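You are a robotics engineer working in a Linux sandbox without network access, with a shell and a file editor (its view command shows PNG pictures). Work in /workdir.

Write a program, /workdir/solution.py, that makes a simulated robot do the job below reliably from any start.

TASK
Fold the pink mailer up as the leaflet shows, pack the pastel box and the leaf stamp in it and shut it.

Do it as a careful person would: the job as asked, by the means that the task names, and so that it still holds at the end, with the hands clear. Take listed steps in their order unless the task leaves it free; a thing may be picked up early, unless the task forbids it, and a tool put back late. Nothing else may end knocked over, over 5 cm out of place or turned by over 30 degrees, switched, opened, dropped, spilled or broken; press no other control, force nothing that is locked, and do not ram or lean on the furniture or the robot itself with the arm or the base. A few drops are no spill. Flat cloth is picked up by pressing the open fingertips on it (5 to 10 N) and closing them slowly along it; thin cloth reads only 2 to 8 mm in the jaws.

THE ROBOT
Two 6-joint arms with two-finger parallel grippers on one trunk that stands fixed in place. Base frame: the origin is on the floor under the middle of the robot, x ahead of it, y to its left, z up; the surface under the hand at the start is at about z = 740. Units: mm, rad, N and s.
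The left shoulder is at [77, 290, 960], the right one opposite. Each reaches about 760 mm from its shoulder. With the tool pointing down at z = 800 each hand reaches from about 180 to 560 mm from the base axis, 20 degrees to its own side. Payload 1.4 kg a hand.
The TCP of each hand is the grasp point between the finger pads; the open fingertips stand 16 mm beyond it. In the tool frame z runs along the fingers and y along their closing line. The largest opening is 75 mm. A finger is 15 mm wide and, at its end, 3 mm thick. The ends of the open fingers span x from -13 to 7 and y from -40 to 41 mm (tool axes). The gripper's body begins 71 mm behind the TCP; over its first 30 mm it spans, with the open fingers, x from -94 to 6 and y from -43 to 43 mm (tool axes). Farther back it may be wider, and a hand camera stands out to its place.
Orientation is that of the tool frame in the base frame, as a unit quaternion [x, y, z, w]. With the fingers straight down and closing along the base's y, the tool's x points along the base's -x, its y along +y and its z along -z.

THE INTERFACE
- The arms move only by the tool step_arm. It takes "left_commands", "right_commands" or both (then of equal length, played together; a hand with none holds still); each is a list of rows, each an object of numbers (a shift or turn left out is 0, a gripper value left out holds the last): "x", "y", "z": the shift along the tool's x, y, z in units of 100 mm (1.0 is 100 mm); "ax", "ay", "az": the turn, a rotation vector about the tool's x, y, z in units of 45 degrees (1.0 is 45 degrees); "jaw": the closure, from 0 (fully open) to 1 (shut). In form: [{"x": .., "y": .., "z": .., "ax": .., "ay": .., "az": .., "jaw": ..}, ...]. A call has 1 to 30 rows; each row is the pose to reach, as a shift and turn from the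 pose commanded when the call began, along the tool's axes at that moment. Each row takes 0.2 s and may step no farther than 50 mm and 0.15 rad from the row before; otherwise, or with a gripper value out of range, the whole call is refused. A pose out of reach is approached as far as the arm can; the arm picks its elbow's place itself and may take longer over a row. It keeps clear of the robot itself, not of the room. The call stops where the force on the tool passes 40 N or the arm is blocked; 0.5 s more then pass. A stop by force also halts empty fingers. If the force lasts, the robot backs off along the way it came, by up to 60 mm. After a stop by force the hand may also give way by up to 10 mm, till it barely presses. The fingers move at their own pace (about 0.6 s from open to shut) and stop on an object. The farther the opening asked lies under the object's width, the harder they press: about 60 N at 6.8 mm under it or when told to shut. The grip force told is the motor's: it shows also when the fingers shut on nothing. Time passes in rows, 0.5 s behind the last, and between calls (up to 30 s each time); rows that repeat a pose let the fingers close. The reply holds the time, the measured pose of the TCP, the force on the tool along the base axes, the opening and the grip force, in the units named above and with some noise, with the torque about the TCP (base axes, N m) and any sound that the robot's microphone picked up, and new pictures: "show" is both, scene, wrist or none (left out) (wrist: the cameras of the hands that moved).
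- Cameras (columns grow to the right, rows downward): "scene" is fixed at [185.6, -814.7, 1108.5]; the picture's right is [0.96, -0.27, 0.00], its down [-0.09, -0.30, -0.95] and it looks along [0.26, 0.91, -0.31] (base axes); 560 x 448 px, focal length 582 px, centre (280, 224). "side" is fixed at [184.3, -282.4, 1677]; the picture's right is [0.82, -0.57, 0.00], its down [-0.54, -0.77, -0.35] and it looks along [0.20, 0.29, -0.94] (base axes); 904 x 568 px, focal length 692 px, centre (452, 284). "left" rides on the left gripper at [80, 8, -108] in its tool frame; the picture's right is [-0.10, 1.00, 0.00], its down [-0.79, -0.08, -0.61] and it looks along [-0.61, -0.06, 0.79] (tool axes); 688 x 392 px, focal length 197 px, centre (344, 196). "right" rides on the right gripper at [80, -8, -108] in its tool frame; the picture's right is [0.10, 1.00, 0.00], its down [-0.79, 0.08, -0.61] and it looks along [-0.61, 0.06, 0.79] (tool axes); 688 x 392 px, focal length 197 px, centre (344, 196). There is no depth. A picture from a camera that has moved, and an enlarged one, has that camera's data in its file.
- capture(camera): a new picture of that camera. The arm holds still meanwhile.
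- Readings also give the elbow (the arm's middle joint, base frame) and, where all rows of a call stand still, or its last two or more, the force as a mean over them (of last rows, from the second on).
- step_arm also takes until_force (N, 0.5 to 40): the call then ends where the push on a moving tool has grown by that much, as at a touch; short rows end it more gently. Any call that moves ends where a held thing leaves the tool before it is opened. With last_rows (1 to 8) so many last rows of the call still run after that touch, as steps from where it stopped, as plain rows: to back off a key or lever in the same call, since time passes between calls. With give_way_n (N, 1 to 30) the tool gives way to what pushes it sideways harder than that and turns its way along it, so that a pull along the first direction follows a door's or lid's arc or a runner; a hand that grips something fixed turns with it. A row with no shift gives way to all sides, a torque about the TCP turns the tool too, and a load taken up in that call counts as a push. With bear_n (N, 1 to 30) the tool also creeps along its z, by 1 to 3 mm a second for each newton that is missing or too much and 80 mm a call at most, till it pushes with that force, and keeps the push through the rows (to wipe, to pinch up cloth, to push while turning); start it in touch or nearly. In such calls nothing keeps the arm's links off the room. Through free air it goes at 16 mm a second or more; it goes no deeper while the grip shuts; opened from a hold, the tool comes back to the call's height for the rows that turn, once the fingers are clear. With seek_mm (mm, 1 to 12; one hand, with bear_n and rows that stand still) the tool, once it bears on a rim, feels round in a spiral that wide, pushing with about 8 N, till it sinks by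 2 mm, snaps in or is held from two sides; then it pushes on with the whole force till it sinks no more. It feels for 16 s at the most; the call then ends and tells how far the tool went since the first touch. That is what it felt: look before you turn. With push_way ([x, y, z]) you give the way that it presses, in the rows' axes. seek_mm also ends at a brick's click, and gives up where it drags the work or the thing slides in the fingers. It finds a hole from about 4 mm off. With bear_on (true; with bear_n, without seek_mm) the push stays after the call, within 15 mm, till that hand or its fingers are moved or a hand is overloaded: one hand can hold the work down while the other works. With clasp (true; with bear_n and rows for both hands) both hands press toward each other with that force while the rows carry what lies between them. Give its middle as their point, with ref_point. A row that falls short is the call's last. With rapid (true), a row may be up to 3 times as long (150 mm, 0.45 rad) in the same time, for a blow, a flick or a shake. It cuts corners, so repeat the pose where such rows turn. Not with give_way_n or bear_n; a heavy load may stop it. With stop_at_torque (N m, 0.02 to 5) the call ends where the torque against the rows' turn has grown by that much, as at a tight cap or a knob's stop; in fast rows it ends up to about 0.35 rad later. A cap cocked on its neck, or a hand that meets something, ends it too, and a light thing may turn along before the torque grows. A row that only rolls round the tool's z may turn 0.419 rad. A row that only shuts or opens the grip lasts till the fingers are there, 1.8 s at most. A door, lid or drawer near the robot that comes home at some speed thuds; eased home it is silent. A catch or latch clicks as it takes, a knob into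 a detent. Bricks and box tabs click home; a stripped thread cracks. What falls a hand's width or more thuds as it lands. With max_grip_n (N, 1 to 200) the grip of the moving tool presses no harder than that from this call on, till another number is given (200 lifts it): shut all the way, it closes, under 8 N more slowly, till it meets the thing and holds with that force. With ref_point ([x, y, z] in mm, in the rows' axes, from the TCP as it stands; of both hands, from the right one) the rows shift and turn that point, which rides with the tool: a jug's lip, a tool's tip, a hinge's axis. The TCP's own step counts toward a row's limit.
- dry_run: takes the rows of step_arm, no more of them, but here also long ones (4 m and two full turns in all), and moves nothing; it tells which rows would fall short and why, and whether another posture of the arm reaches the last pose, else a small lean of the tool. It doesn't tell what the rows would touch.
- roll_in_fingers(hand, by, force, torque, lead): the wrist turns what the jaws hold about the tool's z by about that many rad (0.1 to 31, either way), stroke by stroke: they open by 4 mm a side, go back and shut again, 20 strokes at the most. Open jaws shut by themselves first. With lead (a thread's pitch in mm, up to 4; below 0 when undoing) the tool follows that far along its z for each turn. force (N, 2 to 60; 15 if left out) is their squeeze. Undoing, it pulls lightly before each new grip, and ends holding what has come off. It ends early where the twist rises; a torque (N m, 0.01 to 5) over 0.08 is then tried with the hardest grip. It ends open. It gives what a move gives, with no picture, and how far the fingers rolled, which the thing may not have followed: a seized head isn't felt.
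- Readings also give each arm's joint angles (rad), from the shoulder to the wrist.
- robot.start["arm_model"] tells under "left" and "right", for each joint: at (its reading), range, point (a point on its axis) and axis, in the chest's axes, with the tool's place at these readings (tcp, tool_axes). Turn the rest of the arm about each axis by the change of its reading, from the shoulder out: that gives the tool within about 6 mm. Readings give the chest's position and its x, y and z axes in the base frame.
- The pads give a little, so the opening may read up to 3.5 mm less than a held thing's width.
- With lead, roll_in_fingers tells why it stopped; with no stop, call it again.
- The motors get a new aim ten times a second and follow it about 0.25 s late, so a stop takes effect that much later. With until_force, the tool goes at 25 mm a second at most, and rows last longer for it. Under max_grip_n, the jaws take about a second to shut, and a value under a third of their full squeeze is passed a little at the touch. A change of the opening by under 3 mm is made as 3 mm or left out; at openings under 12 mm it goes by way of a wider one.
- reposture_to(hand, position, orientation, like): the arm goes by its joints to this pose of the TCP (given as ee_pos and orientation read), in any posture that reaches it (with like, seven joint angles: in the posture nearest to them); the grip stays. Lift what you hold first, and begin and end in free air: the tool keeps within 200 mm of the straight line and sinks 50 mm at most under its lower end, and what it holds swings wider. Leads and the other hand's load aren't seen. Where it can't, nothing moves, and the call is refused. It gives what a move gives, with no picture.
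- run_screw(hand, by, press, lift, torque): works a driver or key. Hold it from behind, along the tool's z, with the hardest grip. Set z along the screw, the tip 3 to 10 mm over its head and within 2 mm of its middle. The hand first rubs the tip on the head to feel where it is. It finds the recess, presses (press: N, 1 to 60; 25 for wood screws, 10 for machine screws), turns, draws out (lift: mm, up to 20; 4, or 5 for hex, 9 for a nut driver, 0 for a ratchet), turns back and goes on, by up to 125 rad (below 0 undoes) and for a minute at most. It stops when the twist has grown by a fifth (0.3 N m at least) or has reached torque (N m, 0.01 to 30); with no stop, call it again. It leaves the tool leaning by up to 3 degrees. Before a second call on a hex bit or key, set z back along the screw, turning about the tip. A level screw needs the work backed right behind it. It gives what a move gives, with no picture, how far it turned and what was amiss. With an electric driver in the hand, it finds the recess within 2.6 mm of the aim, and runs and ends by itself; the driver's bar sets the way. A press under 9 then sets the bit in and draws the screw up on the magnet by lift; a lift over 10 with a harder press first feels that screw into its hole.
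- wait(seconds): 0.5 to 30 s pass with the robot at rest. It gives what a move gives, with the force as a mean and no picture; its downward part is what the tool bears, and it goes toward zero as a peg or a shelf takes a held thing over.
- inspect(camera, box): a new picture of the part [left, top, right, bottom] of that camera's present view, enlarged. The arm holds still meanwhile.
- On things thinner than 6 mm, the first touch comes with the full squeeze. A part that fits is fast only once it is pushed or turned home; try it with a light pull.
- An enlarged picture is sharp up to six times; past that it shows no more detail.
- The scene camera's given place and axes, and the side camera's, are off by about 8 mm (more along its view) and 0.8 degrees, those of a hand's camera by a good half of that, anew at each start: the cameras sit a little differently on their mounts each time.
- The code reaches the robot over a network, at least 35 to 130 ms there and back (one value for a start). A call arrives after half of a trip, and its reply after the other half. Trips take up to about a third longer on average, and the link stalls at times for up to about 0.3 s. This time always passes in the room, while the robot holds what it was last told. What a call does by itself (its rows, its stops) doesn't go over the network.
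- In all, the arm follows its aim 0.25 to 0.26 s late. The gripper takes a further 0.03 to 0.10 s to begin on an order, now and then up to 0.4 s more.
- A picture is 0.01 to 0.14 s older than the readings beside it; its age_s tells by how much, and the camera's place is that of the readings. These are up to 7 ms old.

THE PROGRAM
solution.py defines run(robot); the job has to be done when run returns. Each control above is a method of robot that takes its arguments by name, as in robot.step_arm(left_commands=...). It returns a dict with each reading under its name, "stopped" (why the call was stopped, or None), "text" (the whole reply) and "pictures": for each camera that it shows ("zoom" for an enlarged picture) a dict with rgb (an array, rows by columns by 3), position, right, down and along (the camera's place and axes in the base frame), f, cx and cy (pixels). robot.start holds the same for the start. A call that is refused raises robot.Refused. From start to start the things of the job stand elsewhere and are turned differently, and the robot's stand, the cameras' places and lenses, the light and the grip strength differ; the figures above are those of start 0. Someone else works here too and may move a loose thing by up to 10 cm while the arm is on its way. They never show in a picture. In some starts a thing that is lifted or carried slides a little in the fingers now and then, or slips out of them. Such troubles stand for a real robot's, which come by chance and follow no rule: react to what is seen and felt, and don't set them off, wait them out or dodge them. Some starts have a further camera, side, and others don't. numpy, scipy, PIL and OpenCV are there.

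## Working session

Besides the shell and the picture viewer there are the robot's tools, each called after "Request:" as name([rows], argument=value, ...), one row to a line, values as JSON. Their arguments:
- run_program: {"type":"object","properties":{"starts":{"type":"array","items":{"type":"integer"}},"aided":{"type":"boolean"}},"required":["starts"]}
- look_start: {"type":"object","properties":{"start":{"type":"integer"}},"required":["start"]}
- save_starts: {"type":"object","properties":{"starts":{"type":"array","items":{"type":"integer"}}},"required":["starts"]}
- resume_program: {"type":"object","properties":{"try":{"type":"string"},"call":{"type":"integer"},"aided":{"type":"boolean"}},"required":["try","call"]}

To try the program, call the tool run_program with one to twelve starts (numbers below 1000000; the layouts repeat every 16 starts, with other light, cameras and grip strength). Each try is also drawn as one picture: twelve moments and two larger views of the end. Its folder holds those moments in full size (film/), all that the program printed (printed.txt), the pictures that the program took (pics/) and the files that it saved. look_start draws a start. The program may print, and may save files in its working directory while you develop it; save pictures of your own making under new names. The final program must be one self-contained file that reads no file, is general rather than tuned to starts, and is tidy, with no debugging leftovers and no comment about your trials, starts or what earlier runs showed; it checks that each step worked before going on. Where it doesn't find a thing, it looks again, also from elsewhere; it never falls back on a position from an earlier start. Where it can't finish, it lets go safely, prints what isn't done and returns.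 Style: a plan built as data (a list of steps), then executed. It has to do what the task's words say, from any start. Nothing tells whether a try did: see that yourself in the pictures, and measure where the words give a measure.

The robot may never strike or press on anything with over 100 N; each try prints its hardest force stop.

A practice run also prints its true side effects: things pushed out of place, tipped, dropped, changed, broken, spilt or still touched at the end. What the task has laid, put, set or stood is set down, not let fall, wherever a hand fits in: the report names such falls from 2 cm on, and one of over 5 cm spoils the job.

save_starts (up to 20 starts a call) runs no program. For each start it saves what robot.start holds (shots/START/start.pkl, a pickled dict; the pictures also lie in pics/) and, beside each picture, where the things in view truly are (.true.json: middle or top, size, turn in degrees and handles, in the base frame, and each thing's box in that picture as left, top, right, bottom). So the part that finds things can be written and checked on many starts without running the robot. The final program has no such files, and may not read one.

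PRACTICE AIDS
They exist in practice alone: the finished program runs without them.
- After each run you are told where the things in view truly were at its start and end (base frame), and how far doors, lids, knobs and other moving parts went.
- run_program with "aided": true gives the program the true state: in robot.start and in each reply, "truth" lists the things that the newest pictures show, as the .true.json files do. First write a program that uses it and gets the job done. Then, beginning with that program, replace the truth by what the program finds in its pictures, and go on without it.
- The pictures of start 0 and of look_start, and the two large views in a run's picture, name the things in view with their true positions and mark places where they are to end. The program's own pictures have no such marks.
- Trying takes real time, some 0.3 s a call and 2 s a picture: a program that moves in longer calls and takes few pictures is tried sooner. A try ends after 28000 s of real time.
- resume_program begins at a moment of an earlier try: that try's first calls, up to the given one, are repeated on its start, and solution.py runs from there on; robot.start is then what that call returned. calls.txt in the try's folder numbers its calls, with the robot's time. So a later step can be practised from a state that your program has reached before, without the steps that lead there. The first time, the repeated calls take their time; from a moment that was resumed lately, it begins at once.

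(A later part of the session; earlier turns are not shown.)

```bash
cd /workdir && ls dev ex tools runs | head -150 && cat ex/28.py && cat dev/z_dev.py
```

```text
dev:
a_geom.py
b_arm.py
c_pic.py
d_flat.py
e_model.py
h_job.py
z_dev.py

ex:
1.py
10.py
11.py
12.py
13.py
14.py
15.py
16.py
17.py
18.py
19.py
2.py
20.py
21.py
22.py
23.py
24.py
25.py
26.py
27.py
28.py
3.py
4.py
5.py
6.py
7.py
8.py
9.py

runs:
002_start5
003_start5
004_start3
004_start8
004_start9
005_start3
006_start3
007_start3
008_start3
009_start3
010_start3
011_start3
012_start3
013_start3
014_start3
015_start3
016_start3
017_start3
018_start3
019_start3
020_start3
021_start3
022_start3
023_start3
024_start3
025_start3
026_start3
027_start3
028_start3
029_start3
030_start3
031_start3
032_start3
033_start3
034_start3
035_start3
036_start3
037_start3
038_start3
039_start3
040_start3
041_start3
042_start3

tools:
carve.py
dry.py
geo.py
lib.py
mont.py
rect.py
shape.py
show.py
summ.py
def experiment(job):
    g=job.rig; b=look(job); h='left'; s=1; wall=h+' inner wall'
    g.move({'left':Aim(b.at(-15,220,120),b.turned(0,10,-25))})
    lift_strip(job,h); job.box=job.box.folded({h+' outer wall':14}); b=look(job); save(job,'lifted')
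    def at(o,w,rho,lam,gap=0,f=1,off=2.5,ahead=16):
        m=b.folded({h+' outer wall':o,h+' wall top':w/2,wall:w/2}); R=b.turned(0,ahead,-s*lam)
        return Aim(m.at(-14,s*(156.1+rho),-off,wall),R,gap,m.way(0,0,f,wall),-np.sign(R[:,1]@b.way(0,s,0)))
    a=at(0,0,85,52,f=0,off=-8); c=at(0,0,48,52,f=0,off=-8)
    step(job,'hook',{h:[Aim(a.p+UP*20,a.R,0,Z,a.finger),a,c]},speed=10)
    for o,w,rho,lam,gap,f in [(25,10,45,52,0,1),(50,15,45,50,0,1),(75,15,45,45,0,1),(91,20,45,42,0,1.5),(91,55,45,40,30,2.2),(91,90,44,36,72,2.4),(91,115,43,30,70,2.4),(91,140,42,20,50,1.5)]:
        job.box=b.folded({h+' outer wall':o,h+' wall top':w/2,wall:w/2})
        step(job,f'o{o}w{w}',{h:at(o,w,rho,lam,gap,f)},speed=8)
        if w in (20,90,140): snap(job,f'w{w}',half=170)
    save(job,'w140')
    a=at(90,180,42,0,10,0,off=0)
    step(job,'near',{h:at(90,160,42,10,26,0,off=0)},speed=6)
    step(job,'shut',{h:Aim(a.p,a.R,10,Z,shut=True)},speed=4,hold=4,max_grip_n=30)
    snap(job,'shut',half=170)
    step(job,'open',{h:Aim(gap=30,finger=0,shut=False)},hold=4,max_grip_n=200)
    save(job,'rolled')
# ======== development harness ========
import pickle, time, os, traceback
from PIL import Image
np.set_printoptions(precision=1, suppress=True, linewidth=220)
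LOG = open("log.txt", "w")
def log(*w):
    print(*[round(x, 2) if isinstance(x, float) else x for x in w], file=LOG, flush=True)
Job.note = lambda self, *w: log(f"[{self.rig.n}]", *w)
def _call(self, control, **a):
    self.n += 1
    r = getattr(self.robot, control)(**a)
    odd = [l for l in r.get('text', '').split('\n') if not l.startswith(('t:', 'left_', 'right_', 'chest', 'truth')) and 'joints allow' not in l]
    if odd and control in ('step_arm', 'reposture_to', 'wait'): log(f'[{self.n}] TEXT', ' / '.join(odd)[:500])
    return r
Rig.n = 0
DRY = False
Rig.call = _call
def save(job, tag):
    r, job.rig.robot = job.rig.robot, None
    rep, job.rig.reply = job.rig.reply, None
    d = dict(job.__dict__); d['rig'] = dict(job.rig.__dict__); d['arms'] = {n: dict(a.__dict__) for n, a in job.arms.items()}
    for a in d['arms'].values(): a['aim'] = astuple(a['aim'])
    d.pop('last',None); d.pop('box',None); d['boxs']=(job.box.pose,job.box.folds) if hasattr(job,'box') else None
    d['rig'].pop('arms'); d['scene'] = {k: v for k, v in job.scene.__dict__.items() if k in ('p', 'R', 'f', 'c', 'rgb', 'camera')}
    pickle.dump(d, open(f"st_{tag}_{job.rig.n}.pkl", "wb"))
    job.rig.robot, job.rig.reply = r, rep
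def load(robot, blob):
    import base64, zlib
    d = pickle.loads(zlib.decompress(base64.b64decode(blob)))
    job = Job.__new__(Job); job.__dict__.update(d)
    job.rig = Rig.__new__(Rig); job.rig.__dict__.update(d['rig']); job.rig.robot = robot
    job.arms = job.rig.arms = {n: Arm(n) for n in SIDE}
    for n in SIDE:
        a = d['arms'][n]; a['aim'] = Aim(*a['aim']) if 'aim' in a else Aim(*a['goal'], a['opening'], np.zeros(3), 0, False)
        job.arms[n].__dict__.update(a)
    if d.get('boxs'): job.box=Mailer(*d['boxs'])
    job.scene = Picture.__new__(Picture); job.scene.__dict__.update(d['scene'])
    return job
SHORT = {'front wall': 'F', 'back wall': 'B', 'lid': 'L', 'tuck flap': 'T', 'front ear': 'fe', 'back ear': 'be', 'outer wall': 'o', 'wall top': 't', 'inner wall': 'i', 'lid wing': 'w'}
def truth_line(r):
    out = []
    for t in r.get('truth') or []:
        n = t['name'].replace('pink mailer ', '')
        if 'now' in t:
            if abs(t['now']) < 0.5: continue
            s = n[0] if n.startswith(('left', 'right')) else ''
            out.append(f"{s}{SHORT[n.replace('left ', '').replace('right ', '')]}={t['now']:.1f}")
        elif n == 'pink mailer': out.insert(0, 'M%d,%d,%d %d t%d' % (*t['centre'], t['yaw'] + 90, t['tilt']))
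    return ' '.join(out[:1] + sorted(out[1:]))
def local(job, name):
    o, a = placed(job.pose); return a.T @ (job.arms[name].tip()[0] - o)
def snap(job, tag, cam='scene', at=(0, 0, 40), half=150):
    """Enlarged picture of a fixed camera (or a hand's picture), saved under a tag, and the truth logged."""
    if cam in SIDE:
        r = job.rig.call('capture', camera=cam); im = r['pictures'][cam]['rgb']
    else:
        P = job.fixed[cam]; d = job.at(*at) - P['position']; z = d @ P['along']
        x = P['cx'] + P['f'] * (d @ P['right']) / z; y = P['cy'] + P['f'] * (d @ P['down']) / z; q = half * P['f'] / z; H, W = P['shape']
        r = job.rig.call('inspect', camera=cam, box=[int(max(0, x - q)), int(max(0, y - q * H / W)), int(min(W, x + q)), int(min(H, y + q * H / W))]); im = r['pictures']['zoom']['rgb']
    Image.fromarray(im).save(f"s{job.rig.n:03d}_{tag}.jpg", quality=92)
    job.note(tag, truth_line(r), '| L', local(job, 'left'), 'R', local(job, 'right'))
def run(robot):
    if RESUME: job = load(robot, RESUME)
    else:
        job = Job(robot)
        job.fixed = {c: {**{k: np.array(v) for k, v in p.items() if k != 'rgb'}, 'shape': p['rgb'].shape[:2]} for c, p in robot.start['pictures'].items() if c not in SIDE}
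    try: experiment(job)
    except Exception: log(traceback.format_exc()); print(traceback.format_exc()[-400:])
def step(job,tag,moves,speed=3,**k):
    job.tag=tag
    r=job.rig.move(moves,speed=speed,**k)
    A=placed(job.pose)[1]; w=[]; job.last=r
    for n in moves:
        a=job.arms[n]; w+=['|',n[0].upper(),flocal(job,n,a.aim.finger),'miss',A.T@job.rig.miss(n),'f',A.T@a.felt(),'w',a.width]
    job.note(tag,truth_line(r),*w, r.get('sound') or '')
    return r
def zoom(job,tag,name='right',box=(270,130,420,215)):
    r=job.rig.call('inspect',camera=name,box=list(box)); Image.fromarray(r['pictures']['zoom']['rgb']).save(f"s{job.rig.n:03d}_{tag}.jpg",quality=92)
def fpose(p,R,op,sgn,F=None):
    """pose of the hand whose finger on side sgn (tool y) has its pad's end at p"""
    return p-R@vec(0,sgn*op/2,0),R,op,F
def flocal(job,name,sgn):
    o,a=placed(job.pose); p,R=job.arms[name].tip(); return a.T@(p+R@vec(0,sgn*job.arms[name].width/2,0)-o)
def way(job,*v): return placed(job.pose)[1]@vec(*v)
UP=vec(0,0,1)
def lever(job,h,H,o,Lr,roll,angles,grip=8,press=20,d=11,pre=(0,0),tag='',speed=3,phi=3,release=True):
    """H hinge point (u,v), o outward (u,v)"""
    g=job.rig; A=placed(job.pose)[1]; H=job.at(*H,0); o=A@vec(*o,0); k=np.cross(o,UP)
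    R0=job.turned(roll,*pre); fin=-np.sign(R0[:,1]@o)
    pin=H-d*o+UP*(3+tip_depth(R0)-tip_depth(job.turned(roll)))
    def lean(a):
        e=vec(d+Lr*math.cos(a*DEG),Lr*math.sin(a*DEG)-2)
        return rot(k*math.atan2(e[1],e[0]))@R0,np.linalg.norm(e)
    g.move({h:[Aim(pin+UP*60,R0,75,finger=fin),Aim(pin+UP*6)]}); g.settle(h)
    step(job,tag+'down',{h:[Aim(pin,rot(-k*phi*DEG)@R0),Aim(push=-UP*press)]})
    step(job,tag+'shut',{h:Aim(gap=d+Lr,shut=True)},hold=5,max_grip_n=grip)
    for a in angles:
        R,w=lean(a)
        step(job,tag+f'a{a}',{h:Aim(pin,R,w,-UP*press)},speed=speed)
        if job.arms[h].width<Lr-4: break
    if release:
        step(job,tag+'open',{h:Aim(gap=75,shut=False)},hold=3,max_grip_n=200)
        step(job,tag+'off',{h:[Aim(push=np.zeros(3)),Aim(pin+UP*70)]},speed=30)

def sync(job,r=None):
    """aided: take the mailer's state from the truth (kept in the arms' calibrated frame)"""
    r=r or job.rig.reply or job.rig.call('wait',seconds=0.5)
    if not hasattr(job,'box'): job.box=Mailer(job.pose)
    T={t['name']:t for t in r.get('truth') or []}
    if 'pink mailer' not in T: return job.box
    t=T['pink mailer']; true=vec(*t['centre'][:2],t['yaw']+90)
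    piv={k:vec(*T['pink mailer '+k]['pivot'][:2]) for k in ('left inner wall','right inner wall') if 'pink mailer '+k in T}
    folds={n[12:].replace('lid wing','wing').replace(' flap','').replace('front wall','front').replace('back wall','back'):t['now'] for n,t in T.items() if 'now' in t}
    job.pose=true+vec(-2.2,1.7,0.3); job.box=Mailer(job.pose,job.box.folds|folds)
    return job.box

def about(aim,point,axis,angle,turn=None):
    Q=rot(axis*angle*DEG); T=Q if turn is None else rot(axis*turn*DEG)
    return Aim(point+Q@(aim.p-point),T@aim.R)
Z=np.zeros(3)
def look(job): return job.box if DRY else sync(job)
def hold(job,h):
    b=job.box; s=SIDE[h]; R=b.turned(-s*90,0,-s*35)
    step(job,'hold',{h:[Aim(b.at(0,s*140,130),R,60,Z,0),Aim(b.at(0,s*45,100)),Aim(b.at(0,s*45,15)),Aim(b.at(0,s*45,7)),Aim(push=-UP*18)]},speed=25)
def unhold(job,h):
    b=job.box; s=SIDE[h]
    job.rig.move({h:[Aim(push=Z),Aim(b.at(0,s*55,100)),Aim(b.at(-10,s*190,120)),Aim(b.at(-10,s*200,130),b.turned(0,10,-s*25))]})
def ears(job,h):
    s=SIDE[h]; b=job.box; g=job.rig
    for wall,k in (('back',1),('front',-1)):
        name=f'{h} {wall} ear'
        def at(e,f=1.3,up=0):
            m=job.box.folded({name:e}); I=lambda *x: np.interp(e,[0,45,90,150],x)
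            R=b.turned(s*85,0,-s*20) if k<0 else b.turned(s*85,I(0,5,20,25),-s*I(32,32,28,22))
            return Aim(m.at(k*(51.6+16),s*(85+38),-I(3,4,6,5),name)+UP*up,R,0,m.way(0,0,1,name)*f)
        a=at(-20,0)
        step(job,name,{h:[Aim(a.p+b.way(0,s*50,70),a.R,0),a]},speed=30)
        job.box=job.box.folded({name:155})
        step(job,'fold',{h:[at(e) for e in (10,40,70,100,130,155)]},speed=8,hold=12)
        job.box=job.box.folded({name:85})
        a=at(75,0)
        step(job,'ret',{h:[at(120,0),at(95,0),a,Aim(a.p+b.way(0,s*70,60))]},speed=14)
def leave(job,h):
    """up and out to the side"""
    b=job.box; s=SIDE[h]; p=b.axes.T@(job.arms[h].aim.p-b.origin)
    job.rig.move({h:[Aim(push=Z),Aim(b.at(p[0],p[1]+s*15,100)),Aim(b.at(-15,s*195,115),finger=0),Aim(b.at(-15,s*200,120),b.turned(0,20,-s*25))]})
def hold_strip(job,h):
    b=job.box; s=SIDE[h]
    step(job,'holdS',{h:[Aim(b.at(-5,s*160,80),b.turned(s*90,0,-s*22),68,Z,0),Aim(b.at(-5,s*141,20)),Aim(b.at(-5,s*141,6)),Aim(push=-UP*22)]},speed=25)
def hold_floor(job,h):
    b=job.box; s=SIDE[h]; R=b.turned(-s*90,3,-s*27)
    step(job,'holdF',{h:[Aim(b.at(-5,s*190,120),R,24,Z,0),Aim(b.at(0,s*45,100)),Aim(b.at(0,s*33,20)),Aim(b.at(0,s*33,7)),Aim(push=-UP*16)]},speed=25)
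def rod(job,h,a,f=1):
    b=job.box; s=SIDE[h]; I=lambda *x: np.interp(a,[50,70,90,110,135],x); m=b.folded({'back':a})
    return Aim(m.at(51.6+I(105,115,130,130,120),s*I(70,55,10,-20,-20),-I(10,7,5,4,4),'back'),b.turned(0,I(8,0,0,5,10),-s*I(66,60,42,25,15)),0,m.way(0,0,1,'back')*I(1,2,2,2,2)*f)
def nudge(job,h):
    b=job.box; s=SIDE[h]
    def at(a,f=0,off=4):
        m=b.folded({'front':a}); return Aim(m.at(-(51.6+45),s*65,-off,'front'),b.turned(s*70,8,-s*25),0,m.way(0,0,1,'front')*f)
    a=at(50)
    step(job,'nudgeF',{h:[Aim(a.p+b.way(0,s*90,40),a.R),Aim(a.p+b.way(0,s*40,0)),a,at(75,1),at(93,3)]},speed=20)
    step(job,'ret',{h:[a,Aim(a.p+b.way(0,s*130,50))]},speed=20)
    a=rod(job,h,55,0)
    step(job,'nudgeB',{h:[Aim(b.at(20,s*200,100),a.R),Aim(a.p+b.way(0,s*110,0)),a,rod(job,h,70,0.3),rod(job,h,82,.5),rod(job,h,92,.7)]},speed=20)
    step(job,'ret',{h:[rod(job,h,70,0),a,Aim(a.p+b.way(0,s*110,0)),Aim(b.at(20,s*200,100))]},speed=20)
def pinch_strip(job,h):
    b=job.box; s=SIDE[h]; g=job.rig; arm=job.arms[h]
    pin=b.at(-24,s*143,3.5)
    def lean(a):
        e=vec(13+59.6*math.cos(a*DEG),59.6*math.sin(a*DEG)-2)
        return rot(b.way(s,0,0)*math.atan2(e[1],e[0]))@b.turned(0,14,0),np.linalg.norm(e)
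    R,w=lean(-1); fin=-np.sign(R[:,1]@b.way(0,s,0))
    g.move({h:[Aim(pin+b.way(0,s*20,80),R,75,finger=fin),Aim(pin+UP*8)]}); g.settle(h)
    step(job,'down',{h:[Aim(pin+b.way(0,s*2,0),R,75),Aim(push=-UP*12)]},speed=4)
    step(job,'shut',{h:Aim(pin,gap=w,shut=True)},hold=5,max_grip_n=7)
    step(job,'press',{h:Aim(push=-UP*20)})
    step(job,f'lean',{h:[Aim(pin,*lean(a)) for a in (15,28,38)]},speed=4,hold=12)
    step(job,'open',{h:[Aim(gap=75,shut=False),Aim(),Aim(push=Z),Aim(pin+b.way(0,s*30,60),b.turned(0,14,0))]},max_grip_n=200,speed=12)
def lift_strip(job,h,C=4,top=42):
    b=job.box; s=SIDE[h]; g=job.rig; wall=h+' inner wall'
    R=b.turned(0,6,-s*12); fin=np.sign(R[:,1]@b.way(0,s,0))
    def edge(a,out=0,c=C):
        m=b.folded({h+' outer wall':a})
        return Aim(m.at(-24,s*(215.7+out),1.0,wall),push=m.way(0,-s*c,np.clip(a/5,0,1)*1.0,wall))
    p=edge(0,10).p
    g.move({h:[Aim(p+UP*80,R,60,Z,fin),Aim(p+UP*10)]})
    step(job,'down',{h:Aim(p-UP,push=-UP*4)},speed=5)
    step(job,'edge',{h:Aim(edge(0).p-UP,push=edge(0).push-UP*3)},speed=3,hold=1)
    for a in (5,15,28,top):
        job.box=b.folded({h+' outer wall':a})
        step(job,f'a{a}',{h:edge(a)},speed=5)
    g.call('wait',seconds=2)
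    step(job,'off',{h:[edge(25,0,1),edge(15,20,0)]},speed=10)
```

```bash
cd /workdir && cat dev/a_geom.py dev/b_arm.py dev/e_model.py dev/h_job.py
```

```text
import math
from dataclasses import astuple, dataclass

import cv2
import numpy as np
from scipy.optimize import least_squares
from scipy.spatial.transform import Rotation

# ----------------------------------------------------------------------------------------------
# Geometry (mm; angles in degrees unless they are joint angles)
# ----------------------------------------------------------------------------------------------
DEG = math.pi / 180
TABLE = 740.0
DOWN = np.diag([-1.0, 1.0, -1.0])
SIDE = {"left": 1, "right": -1}
HAND = {1: "left", -1: "right"}


def vec(*values):
    return np.array(values, float)


def unit(v):
    return v / (np.linalg.norm(v, axis=-1, keepdims=True) + 1e-12)


def rot(v):
    """Rotation matrix of a rotation vector (rad)."""
    return cv2.Rodrigues(np.asarray(v, float))[0]


def rotvec(R):
    return Rotation.from_matrix(R).as_rotvec()


def rx(a):
    c, s = math.cos(a), math.sin(a)
    return np.array([[1, 0, 0], [0, c, -s], [0, s, c]])


def ry(a):
    c, s = math.cos(a), math.sin(a)
    return np.array([[c, 0, s], [0, 1, 0], [-s, 0, c]])


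def rz(a):
    c, s = math.cos(a), math.sin(a)
    return np.array([[c, -s, 0], [s, c, 0], [0, 0, 1]])


def attitude(roll=0.0, ahead=0.0, left=0.0):
    """Tool axes: fingers down, their flared side turned `roll` to the left of straight ahead,
    then tilted so that the tips point `ahead` degrees forward and `left` degrees to the left."""
    return rot(vec(left, -ahead, 0) * DEG) @ rz(roll * DEG) @ DOWN


class Trouble(Exception):
    """A step cannot be finished."""


# ----------------------------------------------------------------------------------------------
# Arms
# ----------------------------------------------------------------------------------------------
WRIST_TO_TCP = vec(44, 0, 166.8)
TCP_TO_TIP = vec(-1, 0, 16)
TIP_CORNER = vec(5.2, 0, 15.7)      # the corner of the shut fingers that their camera sees
JOINT_LOW = vec(-2.58, -1.53, 0.05, -1.535, 0.04, -2.055)
JOINT_HIGH = vec(3.0, 2.05, 3.05, 1.535, 3.1, 2.055)
PLAY = vec(0.2, 0.08, 0.08, 0.05, 0.1, 0.07) * DEG
FRICTION = vec(0.3, 0.95, 0.8, 0.55, 0.55, 0.5) * DEG
STIFFNESS = vec(80, 80, 80, 11, 10, 10)     # N m per rad
LENS = {"left": (vec(79.8, 7.8, -108.3), rot([-0.49557, -0.54752, 1.6019])),
        "right": (vec(79.8, -7.8, -108.3), rot([-0.53341, -0.48375, 1.41611]))}


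def forward(side, q):
    """TCP pose at the joint angles q."""
    turn, pitch = rz(-side * q[0]), ry(q[1] + q[2] + q[3])
    wrist = rx(-side * (q[4] - math.pi / 2)) @ rz(-side * q[5])
    p = (vec(20, 0, 0) + ry(q[1]) @ vec(0, 0, 264) + ry(q[1] + q[2]) @ vec(-60, 0, 245)
         + pitch @ (vec(0, 0, 73.5) + wrist @ WRIST_TO_TCP))
    return vec(60, 300 * side, 960) + turn @ p, turn @ pitch @ wrist


def inverse(side, p, R):
    """Joint angles of a TCP pose, or None beyond the arm's length."""
    w = p - R @ WRIST_TO_TCP - vec(60, 300 * side, 960)
    heading = math.atan2(w[1], w[0])
    M = rz(-heading) @ R
    pitch = math.atan2(M[0, 2], M[2, 2]) % (2 * math.pi)
    r, z = math.hypot(w[0], w[1]) - 20 - 73.5 * math.sin(pitch), w[2] - 73.5 * math.cos(pitch)
    fore = math.hypot(60, 245)
    c = (r * r + z * z - 264 ** 2 - fore ** 2) / (2 * 264 * fore)
    if abs(c) > 1:
        return None
    bend = math.acos(c)
    shoulder = math.atan2(r, z) - math.atan2(fore * math.sin(bend), 264 + fore * c)
    elbow = bend + math.atan2(60, 245)
    return vec(-side * heading, shoulder, elbow, pitch - shoulder - elbow,
               math.pi / 2 + side * math.asin(np.clip(M[1, 2], -1, 1)),
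               -side * math.atan2(M[1, 0], M[1, 1]))


def strain(side, q, point, force):
    """How far the joints must be commanded beyond q for a point of the tool to push with `force`."""
    def place(q):
        p, R = forward(side, q)
        return p + R @ point
    if not force.any():
        return np.zeros(6)
    return np.array([(place(q + 1e-3 * e) - place(q)) @ force for e in np.eye(6)]) / STIFFNESS


def tip_depth(R, opening=0.0):
    """How far the lowest point of the fingertips lies under their middle."""
    return 5.0 * abs(R[2, 0]) + (1.5 + opening / 2) * abs(R[2, 1]) + 1 - abs(R[2, 2])


def sag(q):
    """How much gravity loads each joint, as a share of the shoulder's full load."""
    upper, fore, hand = math.sin(q[1]), math.sin(q[1] + q[2] - 0.24), math.sin(q[1] + q[2] + q[3])
    return vec(0, 0.8 * upper + 0.45 * fore + 0.12 * hand, 0.45 * fore + 0.12 * hand, 0.24 * hand, 0, 0)


@dataclass
class Aim:
    """A waypoint of a hand. What is left out stays as it was."""
    p: np.ndarray = None        # the end of the working finger's pad
    R: np.ndarray = None
    gap: float = None           # between the pads
    push: np.ndarray = None     # N, at p
    finger: float = None        # which one works: -1 or 1 along the tool's y, 0 for their middle
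    shut: bool = None           # the jaws squeeze what keeps them `gap` apart

    def after(self, last):
        aim = Aim(*(old if new is None else new for old, new in zip(astuple(last), astuple(self))))
        if self.p is None:
            aim.p = last.p + last.R[:, 1] * (aim.finger - last.finger) * last.gap / 2
        return aim

    def middle(self):
        return self.p - self.R[:, 1] * self.finger * self.gap / 2

    def towards(self, other, t):
        """The aim a share t of the way to another one."""
        start = Aim(finger=other.finger).after(self)
        p, gap, push, finger = (a + t * (b - a) for a, b in (
            (start.p, other.p), (self.gap, other.gap), (self.push, other.push), (self.finger, other.finger)))
        R = self.R @ rot(t * rotvec(self.R.T @ other.R))
        return Aim(p + R[:, 1] * (finger - other.finger) * gap / 2, R, gap, push, finger, other.shut)


class Arm:
    """One arm. Poses are those of the middle of the fingertips, as they truly stand.

    `errors` holds what the readings leave out: joint offsets (6), the shift (3) and tilt (2) of
    the arm's foot, the shift (3) and turn (3) of the camera on its mount, and the joints' sag."""

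    SPREAD = np.r_[[3.0] * 6, 8, 8, 4, 0.4, 0.4, [4.0] * 3, [0.5] * 3, 0.6]

    def __init__(self, name):
        self.name, self.side = name, SIDE[name]
        self.errors = np.zeros(18)
        self.friction = FRICTION.copy()
        self.droop = np.zeros(6)
        self.way = np.zeros(6)       # the way each joint last moved, -1 to 1
        self.trim = np.zeros(6)      # extra joint command found by settling
        self.q = self.sent = self.aim = self.wanted = None

    def foot(self, errors):
        tilt = rot(vec(errors[9], errors[10], 0) * DEG)
        base = vec(60, 300 * self.side, 919)
        return base - tilt @ base + errors[6:9], tilt

    def tip_at(self, q, way, errors):
        p, R = forward(self.side, q + (errors[:6] + errors[17] * sag(q)) * DEG - PLAY * way)
        shift, tilt = self.foot(errors)
        return shift + tilt @ (p + R @ TCP_TO_TIP), tilt @ R

    def lens_at(self, q, way, errors):
        p, R = self.tip_at(q, way, errors)
        place, axes = LENS[self.name]
        return p + R @ (place - TCP_TO_TIP + errors[11:14]), R @ rot(errors[14:17] * DEG) @ axes

    def tip(self):
        return self.tip_at(self.q, self.way, self.errors)

    def joints_for(self, p, R):
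        shift, tilt = self.foot(self.errors)
        q = inverse(self.side, tilt.T @ (p - R @ TCP_TO_TIP - shift), tilt.T @ R)
        if q is None:
            return None
        q = q - self.errors[:6] * DEG
        return q - self.errors[17] * sag(q) * DEG

    def room(self, p, R):
        """How far (rad) a pose is from the nearest joint limit or from a stretched elbow."""
        q = self.joints_for(p, R)
        return -1.0 if q is None else min((q - JOINT_LOW).min(), (JOINT_HIGH - q).min(), q[2] - 0.4)

    def read(self, reply):
        q = np.delete(np.array(reply[self.name + "_joint angles"], float), 2)
        self.q, self.width = q, reply[self.name + "_gripper_width"]
        self.force = np.array(reply[self.name + "_ft_force"], float)

    def command(self, aim):
        """The row to send for an aim: it leads each joint by its friction and by the push."""
        if self.room(aim.middle(), aim.R) < -0.1:
            raise Trouble(f"the {self.name} hand cannot reach {np.round(aim.p)}")
        q = self.joints_for(aim.middle(), aim.R)
        step = (q - self.wanted) / (0.12 * DEG)
        way = np.clip(self.way + step, -1, 1)
        self.trim *= np.exp(-np.abs(step) / 30) * (np.abs(way - self.way) < 0.5)
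        self.way, self.wanted, self.aim = way, q, aim
        return self.lead()

    def lead(self):
        aim = self.aim
        q = (self.wanted + self.way * (self.friction + PLAY) + self.droop + self.trim
             + strain(self.side, self.wanted, TCP_TO_TIP + vec(0, aim.finger * aim.gap / 2, 0), aim.push))
        return *forward(self.side, np.clip(q, JOINT_LOW, JOINT_HIGH)), 0.0 if aim.shut else aim.gap

    def lag(self):
        return self.wanted + self.way * PLAY - self.q

    def felt(self):
        """The force that the working finger exerts, from how far the joints are held back."""
        point = TCP_TO_TIP + vec(0, self.aim.finger * self.aim.gap / 2, 0)
        give = np.array([strain(self.side, self.q, point, e) for e in np.eye(3)]).T
        return self.aim.push + np.linalg.lstsq(give / FRICTION[:, None],
                                               (self.lag() + self.trim) / FRICTION, rcond=None)[0]

    def learn_friction(self, ways, lags):
        """Correct the lead from how far the joints lagged after moves in free air."""
        for j in range(6):
            A = np.c_[ways[:, j], np.ones(len(ways))]
            more, bias = np.linalg.solve(A.T @ A + np.eye(2), A.T @ lags[:, j])
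            self.friction[j] += more
            self.droop[j] += bias

    def recentre(self):
        """After new errors: the same joint angles now mean another pose."""
        self.aim = Aim(*self.tip_at(self.wanted, np.zeros(6), self.errors), finger=0).after(self.aim)


class Rig:
    """Both arms and the cameras."""

    def __init__(self, robot):
        self.robot = robot
        self.arms = {name: Arm(name) for name in SIDE}
        self.heard = ""
        self.take(robot.start)
        for arm in self.arms.values():
            arm.aim = Aim(*arm.tip(), arm.width, np.zeros(3), 0, False)

    def call(self, control, **arguments):
        return getattr(self.robot, control)(**arguments)

    def take(self, reply):
        self.reply = reply
        self.heard += str(reply.get("sound") or "")
        for arm in self.arms.values():
            arm.read(reply)
        return reply

    def anchor(self, name, aim=None):
        """Go to an aim by the joints, which also makes the commanded pose known."""
        arm = self.arms[name]
        arm.aim = (aim or Aim(*arm.tip(), push=np.zeros(3), finger=0)).after(arm.aim)
        arm.wanted = arm.joints_for(arm.aim.middle(), arm.aim.R)
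        arm.way, arm.trim = np.zeros(6), np.zeros(6)
        arm.sent = p, R = arm.lead()[:2]
        self.take(self.call("reposture_to", hand=name, position=p.tolist(),
                            orientation=Rotation.from_matrix(R).as_quat().tolist(),
                            like=np.insert(arm.wanted, 2, 0.0).tolist()))

    def move(self, paths, speed=30.0, hold=0, **options):
        """Run each hand through its aims, at `speed` mm a row. Two hands pass theirs together."""
        paths = {n: p if isinstance(p, list) else [p] for n, p in paths.items()}
        rows = {n: [] for n in paths}
        legs = max(len(p) for p in paths.values())
        for leg in range(legs):
            ends = {n: (self.arms[n].aim, (p[leg] if leg < len(p) else Aim()).after(self.arms[n].aim))
                    for n, p in paths.items()}
            count = math.ceil(max(max(np.linalg.norm(b.middle() - a.middle()) / speed,
                                      np.linalg.norm(rotvec(a.R.T @ b.R)) / min(0.1, speed * 0.012),
                                      np.linalg.norm(b.push - a.push) / 4, 1) for a, b in ends.values()))
            shares = list(np.arange(1, count + 1) / count)
            if leg == legs - 1 and speed > 12:
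                shares[-1:] = [1 - 0.45 / count, 1 - 0.15 / count, 1.0]
            for n, (a, b) in ends.items():
                rows[n] += [self.arms[n].command(a.towards(b, t)) for t in shares]
        return self.play({n: r + r[-1:] * hold for n, r in rows.items()}, **options)

    def play(self, rows, **options):
        """Send commanded TCP poses, halving steps that are too long for one row."""
        k, last = 0, {n: self.arms[n].sent for n in rows}
        while k < len(next(iter(rows.values()))):
            turns = {n: rotvec(last[n][1].T @ rows[n][k][1]) for n in rows}
            if any(np.linalg.norm(rows[n][k][0] - last[n][0]) > 48
                   or np.linalg.norm(turns[n]) > 0.145 for n in rows):
                for n in rows:
                    rows[n].insert(k, ((last[n][0] + rows[n][k][0]) / 2,
                                       last[n][1] @ rot(turns[n] / 2), rows[n][k][2]))
            else:
                last, k = {n: rows[n][k] for n in rows}, k + 1
        size = math.ceil(k / math.ceil(k / 30))
        for first in range(0, k, size):
            commands = {}
            for n in rows:
                (p0, R0), part = self.arms[n].sent, rows[n][first:first + size]
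                commands[n + "_commands"] = [
                    dict(zip(("x", "y", "z", "ax", "ay", "az", "jaw"),
                             map(float, (*(R0.T @ (p - p0) / 100), *(rotvec(R0.T @ R) / (45 * DEG)),
                                         np.clip(1 - opening / 75, 0, 1)))))
                    for p, R, opening in part]
                self.arms[n].sent = part[-1][:2]
            reply = self.take(self.call("step_arm", **commands, **options))
            if reply["stopped"] or "out of reach" in reply["text"]:
                raise Trouble(reply["stopped"] or "a pose is out of reach")
        return self.reply

    def miss(self, name):
        arm = self.arms[name]
        return arm.tip()[0] - arm.aim.middle()

    def settle(self, *names, within=0.8):
        """In free air, take out what is left between the wanted and the measured joint angles."""
        for _ in range(4):
            late = [self.arms[n] for n in names if np.linalg.norm(self.miss(n)) > within]
            if not late:
                return
            for arm in late:
                lag = arm.lag()
                off = np.abs(lag) > 0.07 * DEG
                back = off & (lag * arm.way < 0)
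                arm.trim = np.where(back, -np.sign(lag) * 0.15 * arm.friction,
                                    arm.trim + off * np.clip(lag, -DEG, DEG))
                arm.way = np.where(back, np.sign(lag), arm.way)
            self.play({arm.name: [arm.lead()] for arm in late})



# ----------------------------------------------------------------------------------------------
# The mailer as hinged panels
# ----------------------------------------------------------------------------------------------
def mirrored(half):
    return half + [(u, -v) for u, v in half[::-1]]


def list_panels():
    """Name: (parent, a point of the hinge, the way out from it, outline), all as on the flat blank."""
    panels = {
        "floor": (None, (0, 0), (1, 0), mirrored([(-51.6, 88.3), (51.6, 88.3)])),
        "front": ("floor", (-51.6, 0), (-1, 0), mirrored(
            [(-102, 2.5), (-107.2, 9.5), (-112.5, 11), (-112.5, 85.6), (-51.6, 85.6)])),
        "back": ("floor", (51.6, 0), (1, 0), mirrored([(51.6, 85.6), (112.4, 85.6)])),
        "lid": ("back", (112.4, 0), (1, 0), mirrored([(112.4, 78), (212.2, 78)])),
        "tuck": ("lid", (212.2, 0), (1, 0), mirrored(
            [(212.2, 73), (245, 73), (253.5, 71.3), (260.7, 66.5), (265.5, 59.4), (267.2, 51)]))}
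    ear = [(54.8, 85), (54.8, 130), (58, 133), (95, 133), (109, 108), (110.7, 85)]
    for hand, s in SIDE.items():
        for name, parent, v, outline in (
                ("front ear", "front", 85, [(-u, v) for u, v in ear]),
                ("back ear", "back", 85, ear),
                ("wing", "lid", 77, [(115, 77), (116.5, 88), (122, 100), (131, 110), (143, 120),
                                     (157.5, 129.5), (188, 129.5), (206, 77)]),
                ("outer wall", "floor", 88.3, [(-53, 88.3), (-53, 149.3), (53, 149.3), (53, 88.3)]),
                ("wall top", hand + " outer wall", 149.3, [(-49, 149.3), (-49, 156.1), (49, 156.1), (49, 149.3)]),
                ("inner wall", hand + " wall top", 156.1, [(-49, 156.1), (-46, 215.7), (-9.5, 215.7), (-8, 218.5),
                                                           (8, 218.5), (9.5, 215.7), (46, 215.7), (49, 156.1)])):
            panels[f"{hand} {name}"] = (parent, (np.mean(outline, 0)[0], s * v), (0, s),
                                        [(u, s * v) for u, v in outline])
    return panels


PANELS = list_panels()


class Mailer:
    """Where the mailer stands (x, y, turn) and how far each panel is folded."""

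    def __init__(self, pose, folds=None, tilt=0.0):
        """`tilt` tips it up about the foot of its front wall."""
        self.pose = np.array(pose, float)
        self.folds = {name: 0.0 for name in PANELS if name != "floor"} | (folds or {})
        origin, axes = placed(self.pose)
        self.axes = axes @ ry(-tilt * DEG)
        self.origin = origin + (axes - self.axes) @ vec(-53, 0, 0)

    def folded(self, folds):
        return Mailer(self.pose, self.folds | folds)

    def frame(self, name):
        """Shift and turn that take a point of the flat blank to where its panel has it now."""
        parent, hinge, out, _ = PANELS[name]
        if parent is None:
            return self.origin, self.axes
        shift, axes = self.frame(parent)
        pivot, turn = vec(*hinge, CARD / 2), rot(vec(out[1], -out[0], 0) * self.folds[name] * DEG)
        return shift + axes @ (pivot - turn @ pivot), axes @ turn

    def at(self, u, v, z, panel="floor"):
        shift, axes = self.frame(panel)
        return shift + axes @ vec(u, v, z)

    def way(self, u, v, z, panel="floor"):
        return self.frame(panel)[1] @ vec(u, v, z)

    def turned(self, roll=0.0, ahead=0.0, left=0.0):
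        return self.axes @ attitude(roll, ahead, left)

# ----------------------------------------------------------------------------------------------
# The job
# ----------------------------------------------------------------------------------------------
# Looks at the flat blank for the left hand (mirrored for the right one):
# fingertips ahead of, beside and above the blank's middle; roll, tilt ahead, tilt inwards.
SURVEY = [(60, 90, 150, 0, 0, 0), (20, 30, 110, -45, 20, 10), (-10, -10, 130, -90, 5, 25),
          (-20, 60, 70, -100, -10, 5), (30, 20, 120, -125, 15, 10), (90, 30, 80, -20, 25, 30),
          (100, 90, 140, 35, 15, 10), (60, 130, 70, 10, -10, 20), (0, 70, 190, -60, 0, 30)]


class Job:
    def __init__(self, robot):
        self.rig = Rig(robot)
        self.arms = self.rig.arms
        self.casts = {name: colour_cast(data["rgb"]) for name, data in robot.start["pictures"].items()}
        self.scene = robot.start["pictures"]["scene"]
        self.scene = Picture(self.scene, self.casts["scene"], "scene")
        self.pose = None

    # ---- looking ------------------------------------------------------------------------------
    def picture(self, camera, around=None, radius=0.0):
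        """A new picture with its camera's calibrated pose, enlarged around a point if given."""
        if around is None:
            data = self.rig.call("capture", camera=camera)["pictures"][camera]
        else:
            x, y = self.scene.project(around)
            r = radius * self.scene.f / np.linalg.norm(around - self.scene.p)
            rows, columns = self.scene.rgb.shape[:2]
            box = np.clip([x - r, y - 0.8 * r, x + r, y + 0.8 * r], 0, [columns, rows] * 2)
            data = self.rig.call("inspect", camera=camera, box=[int(v) for v in box])["pictures"]["zoom"]
        picture = Picture(data, self.casts[camera], camera)
        if camera in self.arms:
            arm = self.arms[camera]
            place, axes = LENS[camera]
            arm.q = inverse(arm.side, picture.p - picture.R @ axes.T @ place, picture.R @ axes.T)
            picture.p, picture.R = arm.lens_at(arm.q, arm.way, arm.errors)
        else:
            picture.p, picture.R = self.scene.p, self.scene.R
        return picture

    def rest_pose(self, name):
        side = SIDE[name]
        return Aim(vec(290, side * 330, 1000), attitude(-side * 30, 15), 0.0, np.zeros(3), 0, False)

    def rest(self, *names):
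        self.rig.move({n: self.rest_pose(n) for n in names or SIDE}, speed=40)

    def calibrate(self):
        for name in SIDE:
            self.rig.anchor(name)
        self.rest()
        pose, share = find_blank([self.picture("scene")])
        views = []
        for name, side in SIDE.items():
            arm, lags = self.arms[name], []
            for ahead, beside, above, roll, forth, inwards in SURVEY:
                R = attitude(side * roll, forth, -side * inwards)
                p = vec(max(pose[0] + ahead, 300), pose[1] + side * beside, TABLE + above)
                while arm.room(p, R) < 0.08:
                    p += 0.1 * (vec(330, side * 170, p[2]) - p)
                    R = R @ rot(0.05 * rotvec(R.T @ attitude(-side * 40, 10, -side * 10)))
                self.rig.move({name: Aim(p, R)}, speed=40)
                picture = self.picture(name)
                seen = camera_on_blank(picture, pose)
                lags.append((arm.way.copy(), arm.lag()))
                if seen:
                    views.append((name, arm.q, arm.way.copy(), *seen))
            arm.learn_friction(*map(np.array, zip(*lags)))
            self.note("friction", arm.friction / DEG * 10, arm.droop / DEG * 10)
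            self.rest(name)
        self.pose, misfit = fit_arms(self.arms, pose, views, {}, [])
        self.note("pose", self.pose, misfit, *[a.errors for a in self.arms.values()])
        picture = self.picture("scene", vec(self.pose[0] + 50, self.pose[1], TABLE), 290)
        on_blank = camera_on_blank(picture, pose)
        rays, touches = {}, []
        for name, side in SIDE.items():
            arm = self.arms[name]
            arm.recentre()
            R = attitude(-side * 45, 8, -side * 8)
            spot = max((self.at(u, v, 0) for u in (-30, 0, 30) for v in (0, side * 40, side * 110)),
                       key=lambda p: min(arm.room(p, R), 0.3) - 0.001 * np.linalg.norm(p - self.at(0, 0, 0)))
            self.rig.move({name: [Aim(spot + vec(0, 0, 90), R), Aim(spot + vec(0, 0, 25))]})
            data = self.rig.call("inspect", camera=name, box=[290, 150, 400, 215])["pictures"]["zoom"]
            ray = fingertip_ray(Picture(data, self.casts[name], name), name)
            if ray is not None:
                rays[name] = ray
            self.rig.move({name: Aim(spot + vec(0, 0, -9))}, speed=6)
            seen = camera_on_blank(self.picture(name), self.pose)
            self.note("touch", name, ray, arm.tip()[0] - spot, seen is not None)
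            touches.append((name, arm.q, arm.way.copy()))
            if seen:
                views.append((name, arm.q, arm.way.copy(), *seen))
            self.rig.move({name: [Aim(spot + vec(0, 0, 90)), self.rest_pose(name)]}, speed=40)
        self.pose, misfit = fit_arms(self.arms, self.pose, views, rays, touches)
        self.note("pose", self.pose, misfit, *[a.errors for a in self.arms.values()])
        origin, axes = placed(self.pose)
        self.scene.p, self.scene.R = origin + axes @ on_blank[0], axes @ on_blank[1]
        for arm in self.arms.values():
            arm.recentre()

    def note(self, *words):
        pass

    def at(self, u, v, z):
        origin, axes = placed(self.pose)
        return origin + axes @ vec(u, v, z)

    def turned(self, roll=0.0, ahead=0.0, left=0.0):
        return rz(self.pose[2] * DEG) @ attitude(roll, ahead, left)
```

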